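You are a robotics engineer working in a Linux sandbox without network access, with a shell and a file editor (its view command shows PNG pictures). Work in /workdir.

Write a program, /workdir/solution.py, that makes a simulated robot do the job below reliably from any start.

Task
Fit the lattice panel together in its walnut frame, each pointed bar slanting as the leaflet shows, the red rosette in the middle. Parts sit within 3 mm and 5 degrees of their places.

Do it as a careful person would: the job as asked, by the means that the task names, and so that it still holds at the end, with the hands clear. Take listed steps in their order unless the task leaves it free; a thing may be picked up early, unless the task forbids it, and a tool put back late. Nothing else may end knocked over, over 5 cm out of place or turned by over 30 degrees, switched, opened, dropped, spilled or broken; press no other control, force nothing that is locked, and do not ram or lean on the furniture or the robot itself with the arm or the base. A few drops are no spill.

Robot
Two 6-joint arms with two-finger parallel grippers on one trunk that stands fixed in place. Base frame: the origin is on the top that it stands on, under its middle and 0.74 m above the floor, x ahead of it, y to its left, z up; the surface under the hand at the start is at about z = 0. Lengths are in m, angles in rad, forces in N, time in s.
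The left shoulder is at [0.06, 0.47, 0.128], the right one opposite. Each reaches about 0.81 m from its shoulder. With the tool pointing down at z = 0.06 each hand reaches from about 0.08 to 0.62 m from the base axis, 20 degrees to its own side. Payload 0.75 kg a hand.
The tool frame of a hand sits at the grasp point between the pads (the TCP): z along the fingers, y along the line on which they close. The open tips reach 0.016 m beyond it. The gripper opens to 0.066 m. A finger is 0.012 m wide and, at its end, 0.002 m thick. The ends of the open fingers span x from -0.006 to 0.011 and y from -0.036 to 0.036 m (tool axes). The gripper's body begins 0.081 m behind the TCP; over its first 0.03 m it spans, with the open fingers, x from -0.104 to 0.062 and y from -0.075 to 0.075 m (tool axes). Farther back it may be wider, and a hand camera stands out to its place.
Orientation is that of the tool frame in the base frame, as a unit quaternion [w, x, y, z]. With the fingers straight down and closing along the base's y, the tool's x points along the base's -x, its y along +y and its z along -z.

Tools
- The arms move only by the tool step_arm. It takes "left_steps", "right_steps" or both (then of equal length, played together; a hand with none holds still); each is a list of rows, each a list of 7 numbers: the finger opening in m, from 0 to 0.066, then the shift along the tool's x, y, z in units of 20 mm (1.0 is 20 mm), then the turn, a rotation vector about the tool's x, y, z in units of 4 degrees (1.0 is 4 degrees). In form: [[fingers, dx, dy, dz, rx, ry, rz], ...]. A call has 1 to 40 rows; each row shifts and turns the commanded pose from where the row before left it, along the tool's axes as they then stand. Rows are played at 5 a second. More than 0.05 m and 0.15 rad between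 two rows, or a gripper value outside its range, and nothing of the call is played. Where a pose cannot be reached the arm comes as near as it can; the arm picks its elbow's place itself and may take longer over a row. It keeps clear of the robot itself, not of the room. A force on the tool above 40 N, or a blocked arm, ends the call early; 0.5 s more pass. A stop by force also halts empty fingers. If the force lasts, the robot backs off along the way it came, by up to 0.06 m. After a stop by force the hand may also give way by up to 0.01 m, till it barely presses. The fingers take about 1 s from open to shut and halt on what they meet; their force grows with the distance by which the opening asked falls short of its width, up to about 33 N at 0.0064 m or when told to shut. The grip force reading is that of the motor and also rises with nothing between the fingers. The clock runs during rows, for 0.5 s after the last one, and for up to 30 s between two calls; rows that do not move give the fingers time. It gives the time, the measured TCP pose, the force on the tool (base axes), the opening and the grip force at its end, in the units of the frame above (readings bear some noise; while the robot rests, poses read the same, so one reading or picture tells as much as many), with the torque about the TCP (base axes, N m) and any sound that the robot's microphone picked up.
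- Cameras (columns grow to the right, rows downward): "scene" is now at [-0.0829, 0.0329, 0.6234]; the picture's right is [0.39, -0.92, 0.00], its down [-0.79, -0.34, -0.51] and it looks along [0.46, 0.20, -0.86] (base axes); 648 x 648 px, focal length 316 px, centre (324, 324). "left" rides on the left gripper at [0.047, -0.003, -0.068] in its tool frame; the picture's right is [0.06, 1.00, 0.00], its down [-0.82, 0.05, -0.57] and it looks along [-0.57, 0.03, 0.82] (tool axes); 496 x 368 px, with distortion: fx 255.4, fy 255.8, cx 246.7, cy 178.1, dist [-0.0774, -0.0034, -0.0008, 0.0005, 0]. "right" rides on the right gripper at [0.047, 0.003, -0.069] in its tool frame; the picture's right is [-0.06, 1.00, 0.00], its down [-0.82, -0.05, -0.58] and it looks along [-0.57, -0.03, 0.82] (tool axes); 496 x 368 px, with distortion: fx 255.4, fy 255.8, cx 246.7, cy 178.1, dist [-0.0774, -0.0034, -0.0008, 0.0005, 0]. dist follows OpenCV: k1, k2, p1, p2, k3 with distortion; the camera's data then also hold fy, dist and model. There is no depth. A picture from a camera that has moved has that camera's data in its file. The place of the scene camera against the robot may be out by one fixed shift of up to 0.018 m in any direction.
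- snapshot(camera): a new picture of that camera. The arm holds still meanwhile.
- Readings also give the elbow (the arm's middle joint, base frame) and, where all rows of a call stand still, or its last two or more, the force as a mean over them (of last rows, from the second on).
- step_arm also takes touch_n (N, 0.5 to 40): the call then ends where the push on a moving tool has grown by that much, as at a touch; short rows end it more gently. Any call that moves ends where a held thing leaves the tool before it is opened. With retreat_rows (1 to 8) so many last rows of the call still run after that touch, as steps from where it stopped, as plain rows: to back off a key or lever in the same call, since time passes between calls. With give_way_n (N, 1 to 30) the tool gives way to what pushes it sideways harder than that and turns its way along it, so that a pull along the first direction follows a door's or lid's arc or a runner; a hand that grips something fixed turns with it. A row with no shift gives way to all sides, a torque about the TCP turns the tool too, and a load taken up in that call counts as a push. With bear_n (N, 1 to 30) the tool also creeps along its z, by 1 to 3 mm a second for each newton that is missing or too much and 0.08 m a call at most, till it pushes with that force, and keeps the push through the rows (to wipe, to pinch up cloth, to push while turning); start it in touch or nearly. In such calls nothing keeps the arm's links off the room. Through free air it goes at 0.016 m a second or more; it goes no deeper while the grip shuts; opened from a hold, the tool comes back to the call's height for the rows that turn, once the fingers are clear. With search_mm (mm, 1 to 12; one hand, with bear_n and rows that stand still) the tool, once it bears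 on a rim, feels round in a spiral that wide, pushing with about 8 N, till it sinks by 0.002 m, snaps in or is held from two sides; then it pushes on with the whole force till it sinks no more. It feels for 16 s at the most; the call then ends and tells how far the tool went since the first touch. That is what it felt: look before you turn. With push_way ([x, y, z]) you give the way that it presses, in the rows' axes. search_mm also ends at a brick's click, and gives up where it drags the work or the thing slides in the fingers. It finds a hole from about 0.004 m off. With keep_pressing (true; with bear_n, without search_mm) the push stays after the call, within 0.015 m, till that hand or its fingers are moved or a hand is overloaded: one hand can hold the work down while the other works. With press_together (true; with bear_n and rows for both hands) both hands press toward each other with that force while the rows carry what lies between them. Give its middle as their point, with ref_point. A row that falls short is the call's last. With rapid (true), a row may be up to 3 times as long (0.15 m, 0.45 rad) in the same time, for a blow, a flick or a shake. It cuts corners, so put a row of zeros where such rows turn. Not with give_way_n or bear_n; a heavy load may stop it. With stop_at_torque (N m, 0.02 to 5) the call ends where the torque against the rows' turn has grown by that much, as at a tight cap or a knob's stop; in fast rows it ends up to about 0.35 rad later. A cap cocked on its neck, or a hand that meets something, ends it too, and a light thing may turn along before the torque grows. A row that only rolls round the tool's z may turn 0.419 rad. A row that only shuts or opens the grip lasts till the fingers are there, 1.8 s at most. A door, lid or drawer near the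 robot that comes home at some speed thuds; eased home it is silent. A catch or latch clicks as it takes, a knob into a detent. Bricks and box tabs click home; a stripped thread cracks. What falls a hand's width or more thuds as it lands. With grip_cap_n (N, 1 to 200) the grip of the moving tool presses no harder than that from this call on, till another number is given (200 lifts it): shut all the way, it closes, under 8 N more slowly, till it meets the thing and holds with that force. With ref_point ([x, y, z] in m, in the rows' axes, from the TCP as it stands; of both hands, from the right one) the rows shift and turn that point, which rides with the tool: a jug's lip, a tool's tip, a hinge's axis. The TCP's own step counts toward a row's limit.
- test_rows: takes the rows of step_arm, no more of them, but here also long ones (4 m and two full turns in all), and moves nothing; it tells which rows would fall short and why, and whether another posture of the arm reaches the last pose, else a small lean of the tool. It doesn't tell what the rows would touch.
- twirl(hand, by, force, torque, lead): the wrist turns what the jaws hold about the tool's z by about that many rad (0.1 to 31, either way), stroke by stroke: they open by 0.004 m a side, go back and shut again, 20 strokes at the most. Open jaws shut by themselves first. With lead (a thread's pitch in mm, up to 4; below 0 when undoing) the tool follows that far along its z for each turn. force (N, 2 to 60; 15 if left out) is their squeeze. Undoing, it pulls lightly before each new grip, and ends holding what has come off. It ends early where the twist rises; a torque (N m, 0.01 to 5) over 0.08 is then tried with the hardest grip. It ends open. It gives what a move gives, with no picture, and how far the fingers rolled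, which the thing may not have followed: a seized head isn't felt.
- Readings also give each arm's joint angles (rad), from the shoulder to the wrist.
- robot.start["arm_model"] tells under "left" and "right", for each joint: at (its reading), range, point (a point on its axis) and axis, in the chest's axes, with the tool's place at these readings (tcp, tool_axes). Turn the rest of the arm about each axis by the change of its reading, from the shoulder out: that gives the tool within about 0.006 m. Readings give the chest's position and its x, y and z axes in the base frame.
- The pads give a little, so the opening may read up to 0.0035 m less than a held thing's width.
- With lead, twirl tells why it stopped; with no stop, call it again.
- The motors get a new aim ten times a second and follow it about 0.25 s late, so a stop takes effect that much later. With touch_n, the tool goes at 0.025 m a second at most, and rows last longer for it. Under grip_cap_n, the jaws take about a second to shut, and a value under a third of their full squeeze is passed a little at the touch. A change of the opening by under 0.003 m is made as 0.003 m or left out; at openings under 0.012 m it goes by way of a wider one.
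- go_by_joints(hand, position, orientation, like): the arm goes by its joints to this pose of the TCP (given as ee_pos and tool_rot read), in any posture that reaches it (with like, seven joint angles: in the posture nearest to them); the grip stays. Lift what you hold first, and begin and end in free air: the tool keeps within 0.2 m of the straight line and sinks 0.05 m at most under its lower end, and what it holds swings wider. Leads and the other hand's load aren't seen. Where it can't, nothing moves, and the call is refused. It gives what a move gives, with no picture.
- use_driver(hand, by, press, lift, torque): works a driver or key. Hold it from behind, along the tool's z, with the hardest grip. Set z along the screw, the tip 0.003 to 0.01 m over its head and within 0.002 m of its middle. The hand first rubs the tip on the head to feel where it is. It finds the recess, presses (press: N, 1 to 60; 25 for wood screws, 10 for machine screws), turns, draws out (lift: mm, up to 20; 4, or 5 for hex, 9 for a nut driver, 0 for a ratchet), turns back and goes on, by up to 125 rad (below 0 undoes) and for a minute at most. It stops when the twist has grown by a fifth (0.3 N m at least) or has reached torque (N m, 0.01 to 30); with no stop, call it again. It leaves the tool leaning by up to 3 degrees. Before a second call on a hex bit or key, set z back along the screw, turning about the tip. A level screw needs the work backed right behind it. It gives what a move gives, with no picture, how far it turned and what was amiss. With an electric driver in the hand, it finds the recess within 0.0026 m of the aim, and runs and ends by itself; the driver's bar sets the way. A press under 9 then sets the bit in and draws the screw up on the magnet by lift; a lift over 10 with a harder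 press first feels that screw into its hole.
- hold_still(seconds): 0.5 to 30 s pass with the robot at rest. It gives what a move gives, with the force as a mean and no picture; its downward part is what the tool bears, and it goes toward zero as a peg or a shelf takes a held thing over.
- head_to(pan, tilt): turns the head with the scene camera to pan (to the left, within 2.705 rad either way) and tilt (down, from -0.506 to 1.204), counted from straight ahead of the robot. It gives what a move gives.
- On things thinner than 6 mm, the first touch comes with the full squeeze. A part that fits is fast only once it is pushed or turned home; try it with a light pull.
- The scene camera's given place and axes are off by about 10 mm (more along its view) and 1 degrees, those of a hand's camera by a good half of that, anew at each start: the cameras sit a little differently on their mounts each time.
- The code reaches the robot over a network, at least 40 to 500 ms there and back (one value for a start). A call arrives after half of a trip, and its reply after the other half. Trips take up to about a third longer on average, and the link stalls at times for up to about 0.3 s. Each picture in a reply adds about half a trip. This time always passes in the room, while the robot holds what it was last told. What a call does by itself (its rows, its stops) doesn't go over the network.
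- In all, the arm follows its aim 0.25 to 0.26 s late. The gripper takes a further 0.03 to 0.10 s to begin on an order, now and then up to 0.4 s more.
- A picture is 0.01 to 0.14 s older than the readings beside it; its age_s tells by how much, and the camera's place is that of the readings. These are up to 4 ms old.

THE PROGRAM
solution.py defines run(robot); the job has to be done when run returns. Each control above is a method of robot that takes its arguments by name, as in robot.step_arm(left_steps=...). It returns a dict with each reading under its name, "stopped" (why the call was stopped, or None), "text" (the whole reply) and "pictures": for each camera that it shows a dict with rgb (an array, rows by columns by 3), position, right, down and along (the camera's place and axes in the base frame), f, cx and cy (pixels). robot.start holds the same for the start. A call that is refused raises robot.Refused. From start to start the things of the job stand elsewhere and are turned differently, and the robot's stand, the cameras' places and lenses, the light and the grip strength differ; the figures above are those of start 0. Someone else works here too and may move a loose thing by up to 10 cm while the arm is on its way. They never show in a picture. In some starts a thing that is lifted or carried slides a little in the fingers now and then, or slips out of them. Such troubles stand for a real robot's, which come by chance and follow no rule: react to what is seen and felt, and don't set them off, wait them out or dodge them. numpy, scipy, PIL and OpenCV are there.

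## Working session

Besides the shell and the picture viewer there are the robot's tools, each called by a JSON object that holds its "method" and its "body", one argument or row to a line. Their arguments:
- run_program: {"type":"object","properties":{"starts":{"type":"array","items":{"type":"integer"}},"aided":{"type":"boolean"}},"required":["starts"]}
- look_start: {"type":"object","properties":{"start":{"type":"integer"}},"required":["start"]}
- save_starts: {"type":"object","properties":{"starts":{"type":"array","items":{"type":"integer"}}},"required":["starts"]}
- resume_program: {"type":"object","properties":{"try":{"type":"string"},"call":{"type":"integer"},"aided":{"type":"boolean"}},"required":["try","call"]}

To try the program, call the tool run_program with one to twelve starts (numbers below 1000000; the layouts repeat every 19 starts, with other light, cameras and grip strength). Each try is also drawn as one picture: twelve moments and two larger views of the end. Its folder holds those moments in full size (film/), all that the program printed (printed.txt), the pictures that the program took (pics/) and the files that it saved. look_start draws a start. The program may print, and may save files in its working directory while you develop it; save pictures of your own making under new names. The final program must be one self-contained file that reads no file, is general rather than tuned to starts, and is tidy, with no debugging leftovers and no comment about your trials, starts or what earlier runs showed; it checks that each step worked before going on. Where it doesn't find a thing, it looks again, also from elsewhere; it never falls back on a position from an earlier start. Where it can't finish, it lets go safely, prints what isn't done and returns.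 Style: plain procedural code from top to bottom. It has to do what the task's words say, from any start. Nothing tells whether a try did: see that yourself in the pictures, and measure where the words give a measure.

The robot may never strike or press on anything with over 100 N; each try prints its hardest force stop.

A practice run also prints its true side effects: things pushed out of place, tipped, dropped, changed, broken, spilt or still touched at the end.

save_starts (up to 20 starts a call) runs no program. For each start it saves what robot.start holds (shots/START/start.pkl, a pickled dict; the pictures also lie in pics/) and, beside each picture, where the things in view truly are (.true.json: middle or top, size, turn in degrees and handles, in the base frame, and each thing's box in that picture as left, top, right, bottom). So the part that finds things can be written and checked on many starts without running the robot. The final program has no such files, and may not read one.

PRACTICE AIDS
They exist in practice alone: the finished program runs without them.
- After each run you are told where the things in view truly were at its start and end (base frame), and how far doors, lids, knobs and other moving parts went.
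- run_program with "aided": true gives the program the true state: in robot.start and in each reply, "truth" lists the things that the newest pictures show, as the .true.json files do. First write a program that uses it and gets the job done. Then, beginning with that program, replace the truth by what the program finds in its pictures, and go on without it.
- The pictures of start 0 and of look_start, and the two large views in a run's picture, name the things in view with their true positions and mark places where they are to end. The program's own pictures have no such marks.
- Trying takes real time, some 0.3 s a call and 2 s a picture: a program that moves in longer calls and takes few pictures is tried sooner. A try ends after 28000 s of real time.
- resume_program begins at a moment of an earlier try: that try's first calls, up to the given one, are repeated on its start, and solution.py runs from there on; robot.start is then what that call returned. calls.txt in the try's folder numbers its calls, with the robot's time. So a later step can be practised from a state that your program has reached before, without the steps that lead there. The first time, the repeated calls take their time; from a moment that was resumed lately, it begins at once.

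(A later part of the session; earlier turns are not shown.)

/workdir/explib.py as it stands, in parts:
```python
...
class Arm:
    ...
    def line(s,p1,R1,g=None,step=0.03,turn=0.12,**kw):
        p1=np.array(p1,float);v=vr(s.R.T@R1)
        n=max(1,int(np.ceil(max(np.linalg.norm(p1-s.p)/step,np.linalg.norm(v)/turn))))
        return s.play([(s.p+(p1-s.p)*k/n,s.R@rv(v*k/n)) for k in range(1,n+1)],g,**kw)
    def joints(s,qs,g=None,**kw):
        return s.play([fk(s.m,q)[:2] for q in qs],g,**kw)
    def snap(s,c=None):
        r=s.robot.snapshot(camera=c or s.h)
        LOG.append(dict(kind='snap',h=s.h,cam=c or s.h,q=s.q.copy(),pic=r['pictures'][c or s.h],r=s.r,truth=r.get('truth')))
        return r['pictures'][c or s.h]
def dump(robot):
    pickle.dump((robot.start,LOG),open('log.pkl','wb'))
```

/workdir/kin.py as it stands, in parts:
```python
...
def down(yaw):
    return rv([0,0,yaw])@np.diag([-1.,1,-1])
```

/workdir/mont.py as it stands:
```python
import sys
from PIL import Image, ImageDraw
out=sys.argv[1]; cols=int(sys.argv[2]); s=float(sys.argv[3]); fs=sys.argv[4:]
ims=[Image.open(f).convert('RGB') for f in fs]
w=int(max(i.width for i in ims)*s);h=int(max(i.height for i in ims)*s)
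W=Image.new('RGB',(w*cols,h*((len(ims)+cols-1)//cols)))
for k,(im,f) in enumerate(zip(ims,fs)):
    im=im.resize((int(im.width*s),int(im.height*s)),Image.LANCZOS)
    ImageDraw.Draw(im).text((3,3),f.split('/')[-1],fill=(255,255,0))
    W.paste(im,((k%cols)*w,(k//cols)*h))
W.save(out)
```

```bash
cd /workdir; head -36 runs/004_start3/printed.txt;  head -36 runs/004_start22/printed.txt; python3 -c "import matplotlib; print(matplotlib.__version__)"; python3 -c "import mujoco"; python3 -c "import cv2,scipy,numpy;print(cv2.__version__,scipy.__version__,numpy.__version__)"; pip list 2>/dev/null
```

```text
ramp
0 [ -2.3   3.8   7.7 -10.6  -1.6  -0.3] [ -2.3   3.8   7.7 -10.6  -1.6  -0.3] [-4.5, 7.5, -0.9]
1 [ -1.3   7.8   7.7 -10.6   4.4  -0.3] [ -3.3   3.8   2.7 -16.6   1.4  -3.3] [-2.8, 5.5, 0.3]
2 [-1.3 12.8  7.7 -7.6  9.4  6.7] [ -5.3   4.8  -2.3 -19.6   3.4   0.7] [-2.6, 4.5, 1.0]
3 [ 0.7 17.8  7.7  1.4 11.4  8.7] [ -5.3   5.8  -7.3 -16.6   2.4  -0.3] [-1.2, 2.6, 1.4]
4 [ 4.7 19.8 10.7  6.4 11.4  8.7] [ -3.3   3.8  -9.3 -17.6  -0.6  -3.3] [-0.5, 1.8, 2.7]
5 [ 5.7 26.8 10.7 11.4 21.4 17.7] [ -4.3   6.8 -14.3 -18.6   6.4   2.7] [-0.1, 2.4, 1.2]
6 [ 5.7 26.8 19.7 20.4 21.4 17.7] [ -6.3   2.8 -10.3 -15.6   3.4  -0.3] [2.0, -1.1, 2.9]
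7 [11.7 31.8 22.7 23.4 25.4 20.7] [ -2.3   3.8 -12.3 -18.6   4.4  -0.3] [-0.1, 1.3, 1.6]
8 [11.7 41.8 28.7 32.4 37.4 27.7] [ -4.3   9.8 -11.3 -15.6  13.4   3.7] [-2.4, 5.1, 0.5]
7 [11.7 41.8 26.7 30.4 35.4 27.7] [ -2.3  13.8  -8.3 -11.6  14.4   6.7] [-4.2, 6.8, -1.0]
6 [11.7 41.8 22.7 23.4 32.4 27.7] [ -0.3  17.8  -7.3 -12.6  14.4   9.7] [-3.5, 4.8, -1.3]
5 [11.7 41.8 22.7 15.4 23.4 26.7] [  1.7  21.8  -2.3 -14.6   8.4  11.7] [1.0, -0.8, -1.6]
4 [11.7 41.8 21.7 11.4 18.4 20.7] [  3.7  25.8   1.7 -12.6   6.4   8.7] [0.4, 0.4, -2.9]
3 [11.7 41.8 14.7  8.4 18.4 13.7] [ 5.7 29.8 -0.3 -9.6  9.4  4.7] [-0.3, -0.8, -2.6]
2 [ 9.7 40.8  5.7  1.4 18.4 13.7] [  5.7  32.8  -4.3 -10.6  12.4   7.7] [0.6, -2.2, -3.1]
1 [ 7.7 36.8  3.7 -7.6 12.4 13.7] [  5.7  32.8  -1.3 -13.6   9.4  10.7] [0.0, -2.1, -2.8]
0 [  4.7  31.8  -1.3 -16.6  11.4  12.7] [  4.7  31.8  -1.3 -16.6  11.4  12.7] [0.7, -1.2, -3.8]
-1 [  2.7  29.8 -15.3 -19.6  12.4   3.7] [  4.7  33.8 -10.3 -13.6  15.4   6.7] [2.1, -3.6, -2.7]
-2 [ -2.3  26.8 -15.3 -21.6   5.4   1.7] [ 1.7 34.8 -5.3 -9.6 11.4  7.7] [0.1, -2.1, -3.3]
-3 [ -2.3  20.8 -19.3 -28.6   2.4  -3.3] [  3.7  32.8  -4.3 -10.6  11.4   5.7] [-0.3, -1.0, -3.7]
-4 [ -2.3  17.8 -24.3 -37.6   0.4  -3.3] [  5.7  33.8  -4.3 -13.6  12.4   8.7] [1.1, -2.1, -3.2]
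-5 [ -4.3  15.8 -34.3 -45.6   0.4  -3.3] [  5.7  35.8  -9.3 -15.6  15.4  11.7] [1.3, -3.0, -1.8]
-6 [ -6.3  10.8 -34.3 -47.6  -8.6  -3.3] [  5.7  34.8  -4.3 -11.6   9.4  14.7] [-0.5, -0.7, -3.3]
-7 [ -9.3   7.8 -36.3 -52.6 -11.6 -12.3] [  4.7  35.8  -1.3 -10.6   9.4   8.7] [-0.1, -2.2, -3.4]
-8 [ -9.3   1.8 -41.3 -59.6 -13.6 -14.3] [  6.7  33.8  -1.3 -11.6  10.4   9.7] [-0.2, -1.8, -3.8]
-7 [ -9.3   1.8 -41.3 -59.6 -15.6 -14.3] [  4.7  29.8  -6.3 -17.6   5.4   6.7] [1.0, -2.6, -2.8]
-6 [ -9.3   0.8 -41.3 -52.6  -6.6 -14.3] [  2.7  24.8 -11.3 -16.6  11.4   3.7] [0.6, -1.6, -1.7]
-5 [-11.3   0.8 -39.3 -45.6  -6.6 -14.3] [ -1.3  20.8 -14.3 -15.6   8.4   0.7] [2.6, -5.9, 1.8]
-4 [-11.3   0.8 -26.3 -44.6  -9.6 -14.3] [ -3.3  16.8  -6.3 -20.6   2.4  -2.3] [2.8, -4.1, 0.7]
-3 [ -9.3   0.8 -26.3 -33.6  -1.6  -8.3] [ -3.3  12.8 -11.3 -15.6   7.4   0.7] [1.3, -1.0, 0.9]
-2 [ -8.3   0.8 -24.3 -30.6   4.4  -7.3] [ -4.3   8.8 -14.3 -18.6  10.4  -1.3] [0.3, 1.7, 0.8]
-1 [ -6.3   0.8 -13.3 -24.6   2.4  -5.3] [ -4.3   4.8  -8.3 -18.6   5.4  -2.3] [0.9, -1.1, 2.5]
0 [ -4.3   5.8 -13.3 -14.6   7.4  -0.3] [ -4.3   5.8 -13.3 -14.6   7.4  -0.3] [-0.6, 2.1, 1.6]
still
[ -4.3   5.8 -13.3 -14.6   7.4  -0.3]
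ramp
0 [ -2.3   1.9   3.8 -10.7   4.3  -1.5] [ -2.3   1.9   3.8 -10.7   4.3  -1.5] [-5.0, 7.7, -0.8]
1 [ -1.3   7.9   3.8 -12.7   5.3  -0.5] [ -3.3   3.9  -1.2 -18.7   2.3  -3.5] [-1.8, 4.6, 0.2]
2 [ 0.7 10.9  3.8 -9.7  9.3  8.5] [ -3.3   2.9  -6.2 -21.7   3.3   2.5] [0.5, 0.9, 1.5]
3 [ 0.7 15.9  3.8  1.3 12.3  8.5] [ -5.3   3.9 -11.2 -16.7   3.3  -0.5] [-0.6, 0.7, 1.8]
4 [ 0.7 22.9  7.8  8.3 21.3  8.5] [ -7.3   6.9 -12.2 -15.7   9.3  -3.5] [-1.3, 3.1, 0.1]
5 [ 5.7 22.9 19.8 11.3 16.3 10.5] [ -4.3   2.9  -5.2 -18.7   1.3  -4.5] [0.5, -0.5, 2.0]
6 [ 5.7 24.9 24.8 16.3 18.3 15.5] [ -6.3   0.9  -5.2 -19.7   0.3  -2.5] [0.7, -0.4, 3.1]
7 [ 5.7 33.9 26.8 23.3 30.3 15.5] [ -8.3   5.9  -8.2 -18.7   9.3  -5.5] [-1.8, 3.5, 0.1]
8 [11.7 33.9 31.8 29.3 28.3 26.5] [ -4.3   1.9  -8.2 -18.7   4.3   2.5] [0.1, -0.1, 2.1]
7 [11.7 34.9 31.8 29.3 28.3 26.5] [ -2.3   6.9  -3.2 -12.7   7.3   5.5] [0.3, 1.5, 1.2]
6 [11.7 34.9 31.8 22.3 19.3 24.5] [ -0.3  10.9   1.8 -13.7   1.3   6.5] [-0.6, 0.8, -0.5]
5 [11.7 34.9 31.8 13.3 19.3 24.5] [  1.7  14.9   6.8 -16.7   4.3   9.5] [-2.1, 2.9, -2.0]
4 [11.7 34.9 22.8  9.3 19.3 19.5] [  3.7  18.9   2.8 -14.7   7.3   7.5] [0.1, 0.4, -1.1]
3 [11.7 33.9 21.8  2.3  5.3 19.5] [  5.7  21.9   6.8 -15.7  -3.7  10.5] [3.1, -6.3, -2.5]
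2 [ 9.7 33.9 17.8 -0.7  5.3 19.5] [  5.7  25.9   7.8 -12.7  -0.7  13.5] [2.1, -4.1, -2.7]
1 [ 5.7 31.9 12.8 -5.7  5.3  8.5] [  3.7  27.9   7.8 -11.7   2.3   5.5] [-0.3, -0.5, -3.0]
0 [  4.7  31.9   1.8 -12.7   9.3   8.5] [  4.7  31.9   1.8 -12.7   9.3   8.5] [1.7, -3.4, -3.0]
-1 [  0.7  22.9   0.8 -17.7   2.3   5.5] [  2.7  26.9   5.8 -11.7   5.3   8.5] [2.5, -4.8, -1.2]
-2 [ -1.3  19.9  -1.2 -23.7  -1.7  -0.5] [  2.7  27.9   8.8 -11.7   4.3   5.5] [0.5, -1.5, -3.7]
-3 [ -1.3  17.9 -13.2 -33.7   0.3  -0.5] [  4.7  29.9   1.8 -15.7   9.3   8.5] [1.5, -1.1, -3.5]
-4 [ -6.3  12.9 -13.2 -33.7  -6.7  -3.5] [ 1.7 28.9  6.8 -9.7  5.3  8.5] [0.8, -1.4, -2.7]
-5 [ -6.3  12.9 -26.2 -47.7  -4.7  -5.5] [  3.7  32.9  -1.2 -17.7  10.3   9.5] [0.3, -0.7, -4.2]
-6 [ -6.3   7.9 -27.2 -51.7  -6.7  -5.5] [  5.7  31.9   2.8 -15.7  11.3  12.5] [-0.1, -1.5, -4.2]
-7 [ -8.3   0.9 -29.2 -54.7 -15.7 -14.5] [  5.7  28.9   5.8 -12.7   5.3   6.5] [0.2, -0.2, -3.3]
-8 [ -9.3  -1.1 -36.2 -63.7 -15.7 -14.5] [  6.7  30.9   3.8 -15.7   8.3   9.5] [0.3, -1.8, -3.7]
-7 [ -9.3  -1.1 -36.2 -56.7 -18.7 -15.5] [  4.7  26.9  -1.2 -14.7   2.3   5.5] [2.1, -4.1, -1.4]
-6 [ -9.3  -1.1 -36.2 -49.7  -8.7 -15.5] [  2.7  22.9  -6.2 -13.7   9.3   2.5] [1.1, -1.8, -0.3]
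-5 [ -9.3  -3.1 -29.2 -44.7 -11.7 -15.5] [  0.7  16.9  -4.2 -14.7   3.3  -0.5] [3.5, -6.4, 1.2]
-4 [ -9.3  -3.1 -24.2 -44.7  -9.7 -12.5] [ -1.3  12.9  -4.2 -20.7   2.3  -0.5] [1.0, -2.0, -0.3]
-3 [ -9.3  -3.1 -24.2 -35.7  -4.7  -8.5] [ -3.3   8.9  -9.2 -17.7   4.3   0.5] [2.1, -1.3, 2.1]
-2 [ -8.3  -3.1 -19.2 -31.7  -2.7  -8.5] [ -4.3   4.9  -9.2 -19.7   3.3  -2.5] [1.9, -1.9, 2.5]
-1 [ -4.3  -1.1 -13.2 -26.7   2.3  -1.5] [ -2.3   2.9  -8.2 -20.7   5.3   1.5] [-0.2, 1.3, 1.0]
0 [ -4.3   1.9 -12.2 -14.7   4.3  -0.5] [ -4.3   1.9 -12.2 -14.7   4.3  -0.5] [1.1, 0.6, 1.2]
still
[ -4.3   1.9 -10.2 -14.7   4.3  -0.5]
4.12.0 1.16.1 2.3.5Traceback (most recent call last):
  File "<string>", line 1, in <module>
    import matplotlib; print(matplotlib.__version__)
    ^^^^^^^^^^^^^^^^^
ModuleNotFoundError: No module named 'matplotlib'
```

```bash
cd /workdir; python3 - <<'E'
from PIL import Image
P='runs/003_start3/pics/'
W=Image.new('RGB',(1800,1200))
for k,(f,x,y) in enumerate([('010',58,38),('010',455,85),('046',45,55),('046',450,110),('040',238,212),('006',460,120)]):
    W.paste(Image.open(P+f+'_left.png').crop((x-35,y-35,x+35,y+35)).resize((600,600),Image.BICUBIC).point(lambda v:min(255,int(255*(v/255)**0.7))),((k%3)*600,(k//3)*600))
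W.save('v/a.png')
E
```

```text
(no output)
```

View /workdir/v/a.png

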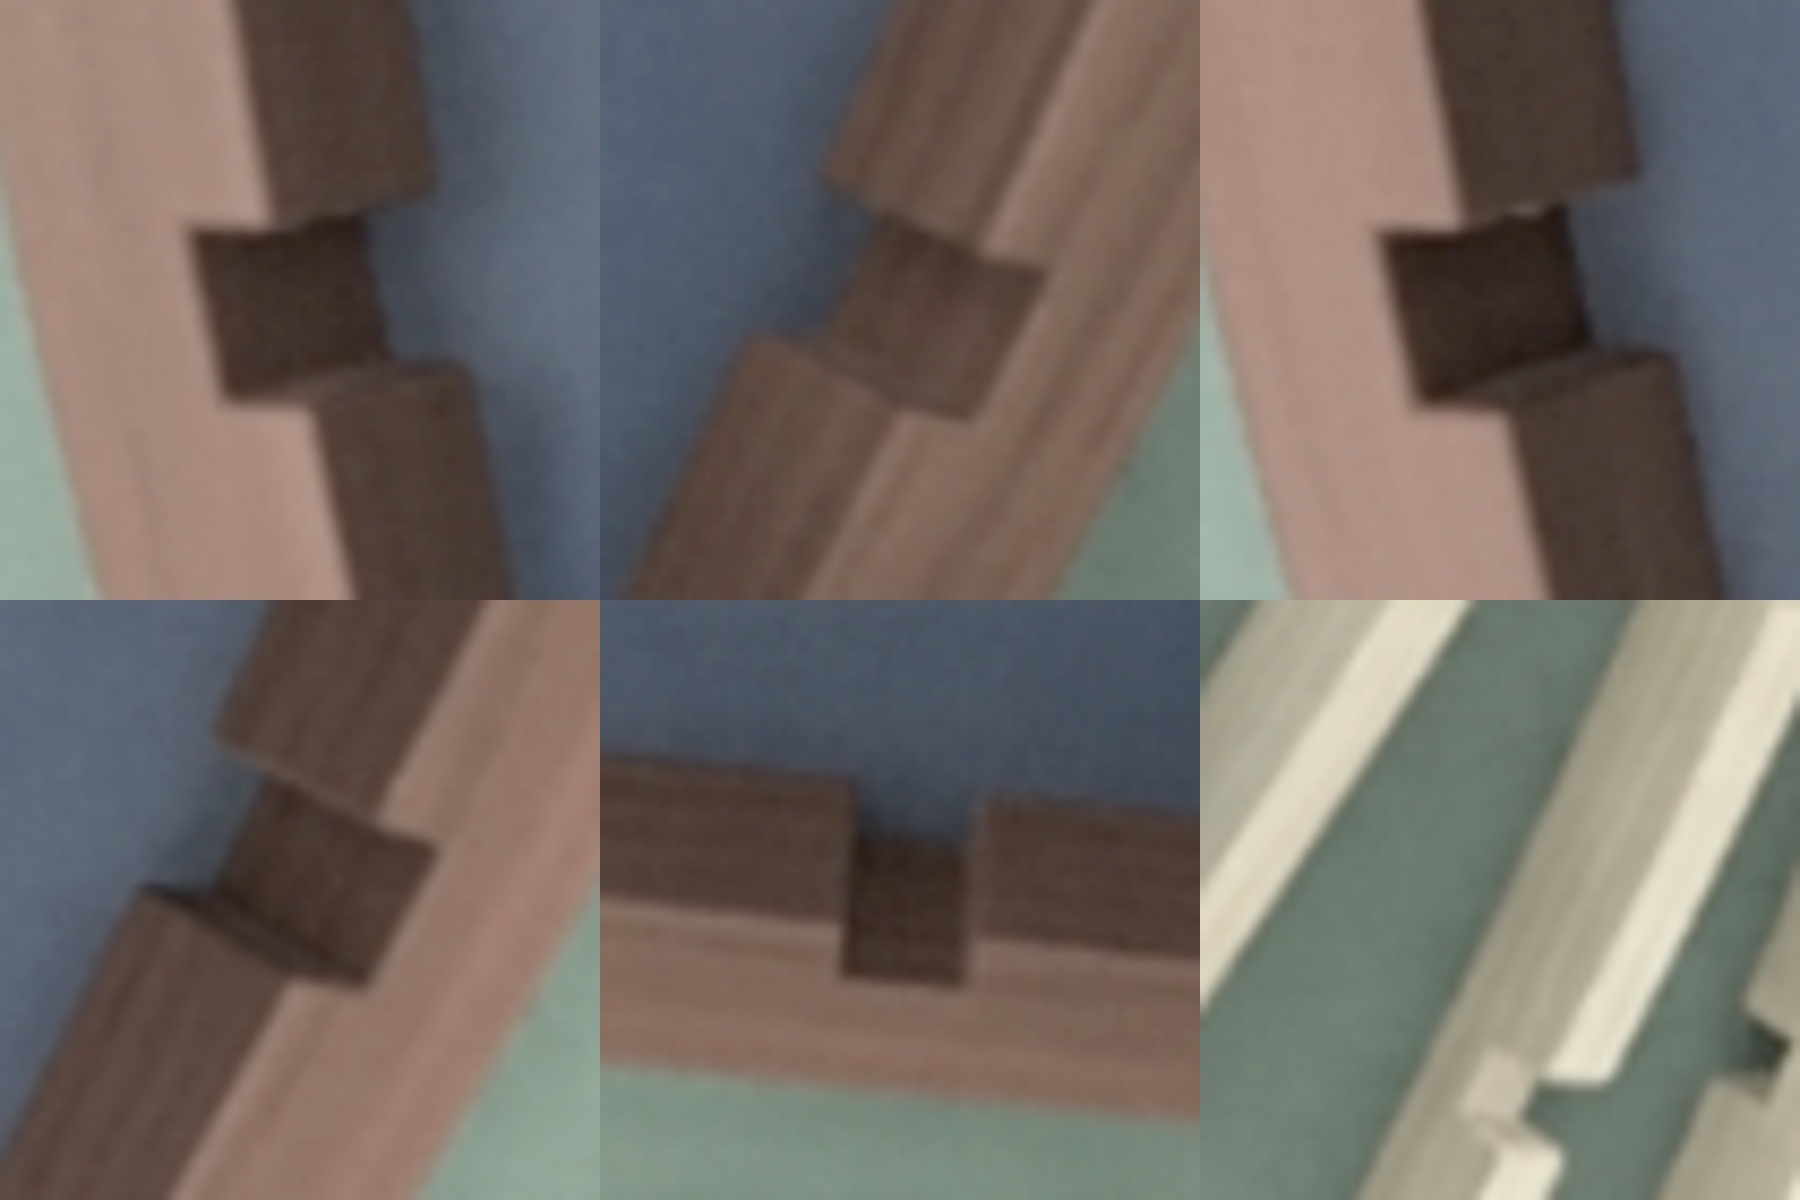

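```bash
cd /workdir; cat > e2.py <<'E'
def run(robot):
    a=Arm(robot,'left')
    T={}
    for t in robot.start['truth']:T.setdefault(t['name'],[]).append(t)
    f=T['walnut lattice frame'][0];c=np.array(f['centre'])*[1,1,0]
    a.snap()
    a.line(c+[-0.08,0.02,0.14],down(0))
    for yaw in [0,-0.8,-1.57,-2.4,-3.14,-3.9]:
        d=np.array([np.cos(yaw),np.sin(yaw),0])
        for back,z in [(0.1,0.13),(0.07,0.06)]:
            a.line(c-d*back+[0,0,z],down(yaw),g=0.012 if z<0.1 else 0.066);a.snap()
    for yaw in [-2.4,-0.8,0.8,1.57]:
        d=np.array([np.cos(yaw),np.sin(yaw),0])
        a.line(c-d*0.1+[0,0,0.13],down(yaw),g=0.066);a.snap()
    a.line(c+[-0.07,0.03,0.06],down(0),g=0.012);a.snap()
    q0=a.qc.copy()
    d=np.array([1.5,4,3,3,3,3])*1e-3
    for k in list(range(1,8))+list(range(6,-7,-1)):
        a.joints([q0+d*k]);a.snap()
    a.line(c+[-0.07,0.03,0.10],down(0),g=0.066)
    for s in T['notched maple strip'][:2]+T['pointed oak bar'][:2]+T['red rosette']:
        p=np.array(s['centre'])*[1,1,0]
        if np.linalg.norm(p[:2]-[0.06,0.47])>0.58: continue
        y=(np.radians(s['yaw'])+np.pi/2)%np.pi-np.pi/2
        a.line(p+[-0.02,0,0.09],down(y));a.snap()
        a.line(p+[0,0.03,0.05],down(y-1.3));a.snap()
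        a.line(p+[0,0,0.09],down(y))
    dump(robot)
E
cat kin.py explib.py e2.py > solution.py
```

```text
(no output)
```

{"method": "run_program", "body": {
  "starts": [0,12,11],
  "aided": true
}}

```text
start 0: the program ran to its end; ended at 91 s after 97 calls; force stops 0; side effects: none; picture: runs/005_start0/film.png
truly, at the start (base frame, m): walnut lattice frame middle [0.337, 0.203, 0.011], turned 101.0 degrees; notched maple strip middle [0.216, 0.636, 0.009], turned -163.0 degrees; notched maple strip middle [0.366, 0.378, 0.009], turned 13.0 degrees; notched maple strip middle [0.545, 0.456, 0.009], turned 14.0 degrees; notched maple strip middle [0.314, 0.429, 0.009], turned 2.0 degrees; pointed oak bar middle [0.141, -0.193, 0.009], turned 133.0 degrees; pointed oak bar middle [0.151, 0.085, 0.009], turned -89.0 degrees; pointed oak bar middle [0.199, -0.065, 0.009], turned 5.0 degrees; pointed oak bar middle [0.328, -0.265, 0.009], turned 171.0 degrees; pointed oak bar middle [0.143, 0.194, 0.009], turned -141.0 degrees; pointed oak bar middle [0.331, 0.003, 0.009], turned 83.0 degrees; pointed oak bar middle [0.441, -0.239, 0.009], turned -169.0 degrees; pointed oak bar middle [0.452, -0.001, 0.009], turned -28.0 degrees; red rosette middle [0.223, 0.516, 0.013], turned -49.0 degrees; checkered strip middle [0.306, -0.43, 0.009], turned 90.0 degrees; checkered strip middle [0.3, -0.488, 0.009], turned -90.0 degrees
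truly, at the end (base frame, m): walnut lattice frame middle [0.337, 0.203, 0.011], turned 101.0 degrees; notched maple strip middle [0.216, 0.636, 0.009], turned -163.0 degrees; notched maple strip middle [0.366, 0.378, 0.009], turned 13.0 degrees; notched maple strip middle [0.545, 0.456, 0.009], turned 14.0 degrees; notched maple strip middle [0.314, 0.429, 0.009], turned 2.0 degrees; pointed oak bar middle [0.141, -0.193, 0.009], turned 133.0 degrees; pointed oak bar middle [0.151, 0.085, 0.009], turned -89.0 degrees; pointed oak bar middle [0.199, -0.065, 0.009], turned 5.0 degrees; pointed oak bar middle [0.328, -0.265, 0.009], turned 171.0 degrees; pointed oak bar middle [0.143, 0.194, 0.009], turned -141.0 degrees; pointed oak bar middle [0.331, 0.003, 0.009], turned 83.0 degrees; pointed oak bar middle [0.441, -0.239, 0.009], turned -169.0 degrees; pointed oak bar middle [0.452, -0.001, 0.009], turned -28.0 degrees; red rosette middle [0.223, 0.516, 0.013], turned -49.0 degrees; checkered strip middle [0.306, -0.43, 0.009], turned 90.0 degrees; checkered strip middle [0.3, -0.488, 0.009], turned -90.0 degrees

start 12: the program ran to its end; ended at 109 s after 102 calls; force stops 0; side effects: lattice leaflet is still touched; picture: runs/005_start12/film.png
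truly, at the start (base frame, m): walnut lattice frame middle [0.33, 0.15, 0.011], turned -90.0 degrees; notched maple strip middle [0.383, 0.314, 0.009], turned 5.0 degrees; notched maple strip middle [0.252, 0.39, 0.009], turned -2.0 degrees; notched maple strip middle [0.338, 0.279, 0.009], turned 0.0 degrees; notched maple strip middle [0.283, 0.454, 0.009], turned 4.0 degrees; pointed oak bar middle [0.168, 0.168, 0.009], turned -159.0 degrees; pointed oak bar middle [0.141, 0.082, 0.009], turned -127.0 degrees; pointed oak bar middle [0.19, -0.1, 0.009], turned -88.0 degrees; pointed oak bar middle [0.06, -0.077, 0.009], turned -152.0 degrees; pointed oak bar middle [0.366, -0.151, 0.009], turned 67.0 degrees; pointed oak bar middle [0.47, -0.131, 0.009], turned -34.0 degrees; pointed oak bar middle [0.306, -0.02, 0.009], turned -9.0 degrees; pointed oak bar middle [0.433, -0.009, 0.009], turned -43.0 degrees; red rosette middle [0.503, 0.486, 0.013], turned 129.0 degrees; red caul middle [0.305, -0.315, 0.015], turned -90.0 degrees; leaflet middle [0.606, 0.15, 0.133], turned -89.0 degrees
truly, at the end (base frame, m): walnut lattice frame middle [0.33, 0.15, 0.011], turned -90.0 degrees; notched maple strip middle [0.383, 0.314, 0.009], turned 5.0 degrees; notched maple strip middle [0.252, 0.39, 0.009], turned -2.0 degrees; notched maple strip middle [0.338, 0.279, 0.009], turned 0.0 degrees; notched maple strip middle [0.283, 0.454, 0.009], turned 4.0 degrees; pointed oak bar middle [0.168, 0.168, 0.009], turned -159.0 degrees; pointed oak bar middle [0.141, 0.082, 0.009], turned -127.0 degrees; pointed oak bar middle [0.19, -0.1, 0.009], turned -88.0 degrees; pointed oak bar middle [0.06, -0.077, 0.009], turned -152.0 degrees; pointed oak bar middle [0.366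, -0.151, 0.009], turned 67.0 degrees; pointed oak bar middle [0.47, -0.131, 0.009], turned -34.0 degrees; pointed oak bar middle [0.306, -0.02, 0.009], turned -9.0 degrees; pointed oak bar middle [0.433, -0.009, 0.009], turned -43.0 degrees; red rosette middle [0.503, 0.486, 0.013], turned 129.0 degrees; leaflet middle [0.675, 0.15, 0.144], turned -90.0 degrees; red caul middle [0.305, -0.315, 0.015], turned -90.0 degrees

start 11: the program ran to its end; ended at 107 s after 97 calls; force stops 0; side effects: none; picture: runs/005_start11/film.png
truly, at the start (base frame, m): walnut lattice frame middle [0.33, 0.15, 0.011], turned -90.0 degrees; notched maple strip middle [0.29, 0.345, 0.009], turned -17.0 degrees; notched maple strip middle [0.36, 0.416, 0.009], turned 1.0 degrees; notched maple strip middle [0.206, 0.291, 0.009], turned -180.0 degrees; notched maple strip middle [0.305, 0.467, 0.009], turned 15.0 degrees; pointed oak bar middle [0.23, -0.113, 0.009], turned 87.0 degrees; pointed oak bar middle [0.301, -0.035, 0.009], turned 2.0 degrees; pointed oak bar middle [0.349, -0.109, 0.009], turned 117.0 degrees; pointed oak bar middle [0.077, -0.109, 0.009], turned -128.0 degrees; pointed oak bar middle [0.155, -0.272, 0.009], turned 119.0 degrees; pointed oak bar middle [0.136, 0.141, 0.009], turned -39.0 degrees; pointed oak bar middle [0.318, -0.238, 0.009], turned -106.0 degrees; pointed oak bar middle [0.499, -0.019, 0.009], turned 93.0 degrees; red rosette middle [0.345, 0.581, 0.013], turned 110.0 degrees; red caul middle [0.305, -0.315, 0.015], turned -90.0 degrees; leaflet middle [0.573, 0.272, 0.133], turned -89.0 degrees
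truly, at the end (base frame, m): walnut lattice frame middle [0.33, 0.15, 0.011], turned -90.0 degrees; notched maple strip middle [0.29, 0.345, 0.009], turned -17.0 degrees; notched maple strip middle [0.36, 0.416, 0.009], turned 1.0 degrees; notched maple strip middle [0.206, 0.291, 0.009], turned -180.0 degrees; notched maple strip middle [0.305, 0.467, 0.009], turned 15.0 degrees; pointed oak bar middle [0.23, -0.113, 0.009], turned 87.0 degrees; pointed oak bar middle [0.301, -0.035, 0.009], turned 2.0 degrees; pointed oak bar middle [0.349, -0.109, 0.009], turned 117.0 degrees; pointed oak bar middle [0.077, -0.109, 0.009], turned -128.0 degrees; pointed oak bar middle [0.155, -0.272, 0.009], turned 119.0 degrees; pointed oak bar middle [0.136, 0.141, 0.009], turned -39.0 degrees; pointed oak bar middle [0.318, -0.238, 0.009], turned -106.0 degrees; pointed oak bar middle [0.499, -0.019, 0.009], turned 93.0 degrees; red rosette middle [0.345, 0.581, 0.013], turned 110.0 degrees; red caul middle [0.305, -0.315, 0.015], turned -90.0 degrees; leaflet middle [0.573, 0.272, 0.133], turned -89.0 degrees
```

```bash
cd /workdir; ls runs; ls -la --time-style=full-iso runs/005*/log.pkl runs/005*/solution.py
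```

```text
002_start3
003_start3
004_start22
004_start3
005_start0
005_start11
005_start12
-rw-r--r-- 1 agent agent 27929758 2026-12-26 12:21:46.317739464 +0000 runs/005_start0/log.pkl
-rw-r--r-- 1 agent agent     4285 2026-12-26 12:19:07.126092433 +0000 runs/005_start0/solution.py
-rw-r--r-- 1 agent agent 27927835 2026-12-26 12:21:57.357739867 +0000 runs/005_start11/log.pkl
-rw-r--r-- 1 agent agent     4285 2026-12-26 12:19:07.357433450 +0000 runs/005_start11/solution.py
-rw-r--r-- 1 agent agent 29042651 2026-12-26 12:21:55.857739812 +0000 runs/005_start12/log.pkl
-rw-r--r-- 1 agent agent     4285 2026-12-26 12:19:07.335525851 +0000 runs/005_start12/solution.py
```

```bash
cd /workdir; ls runs/005_start0/pics/*left.png | wc -l; F=($(ls runs/005_start0/pics/*left.png)); python3 mont.py v/a.png 4 1 ${F[@]:2:17}; F=($(ls runs/005_start0/pics/*left.png | tail -10) $(ls runs/005_start12/pics/*left.png | tail -10)); python3 mont.py v/b.png 4 1 ${F[@]}
```

```text
47
```

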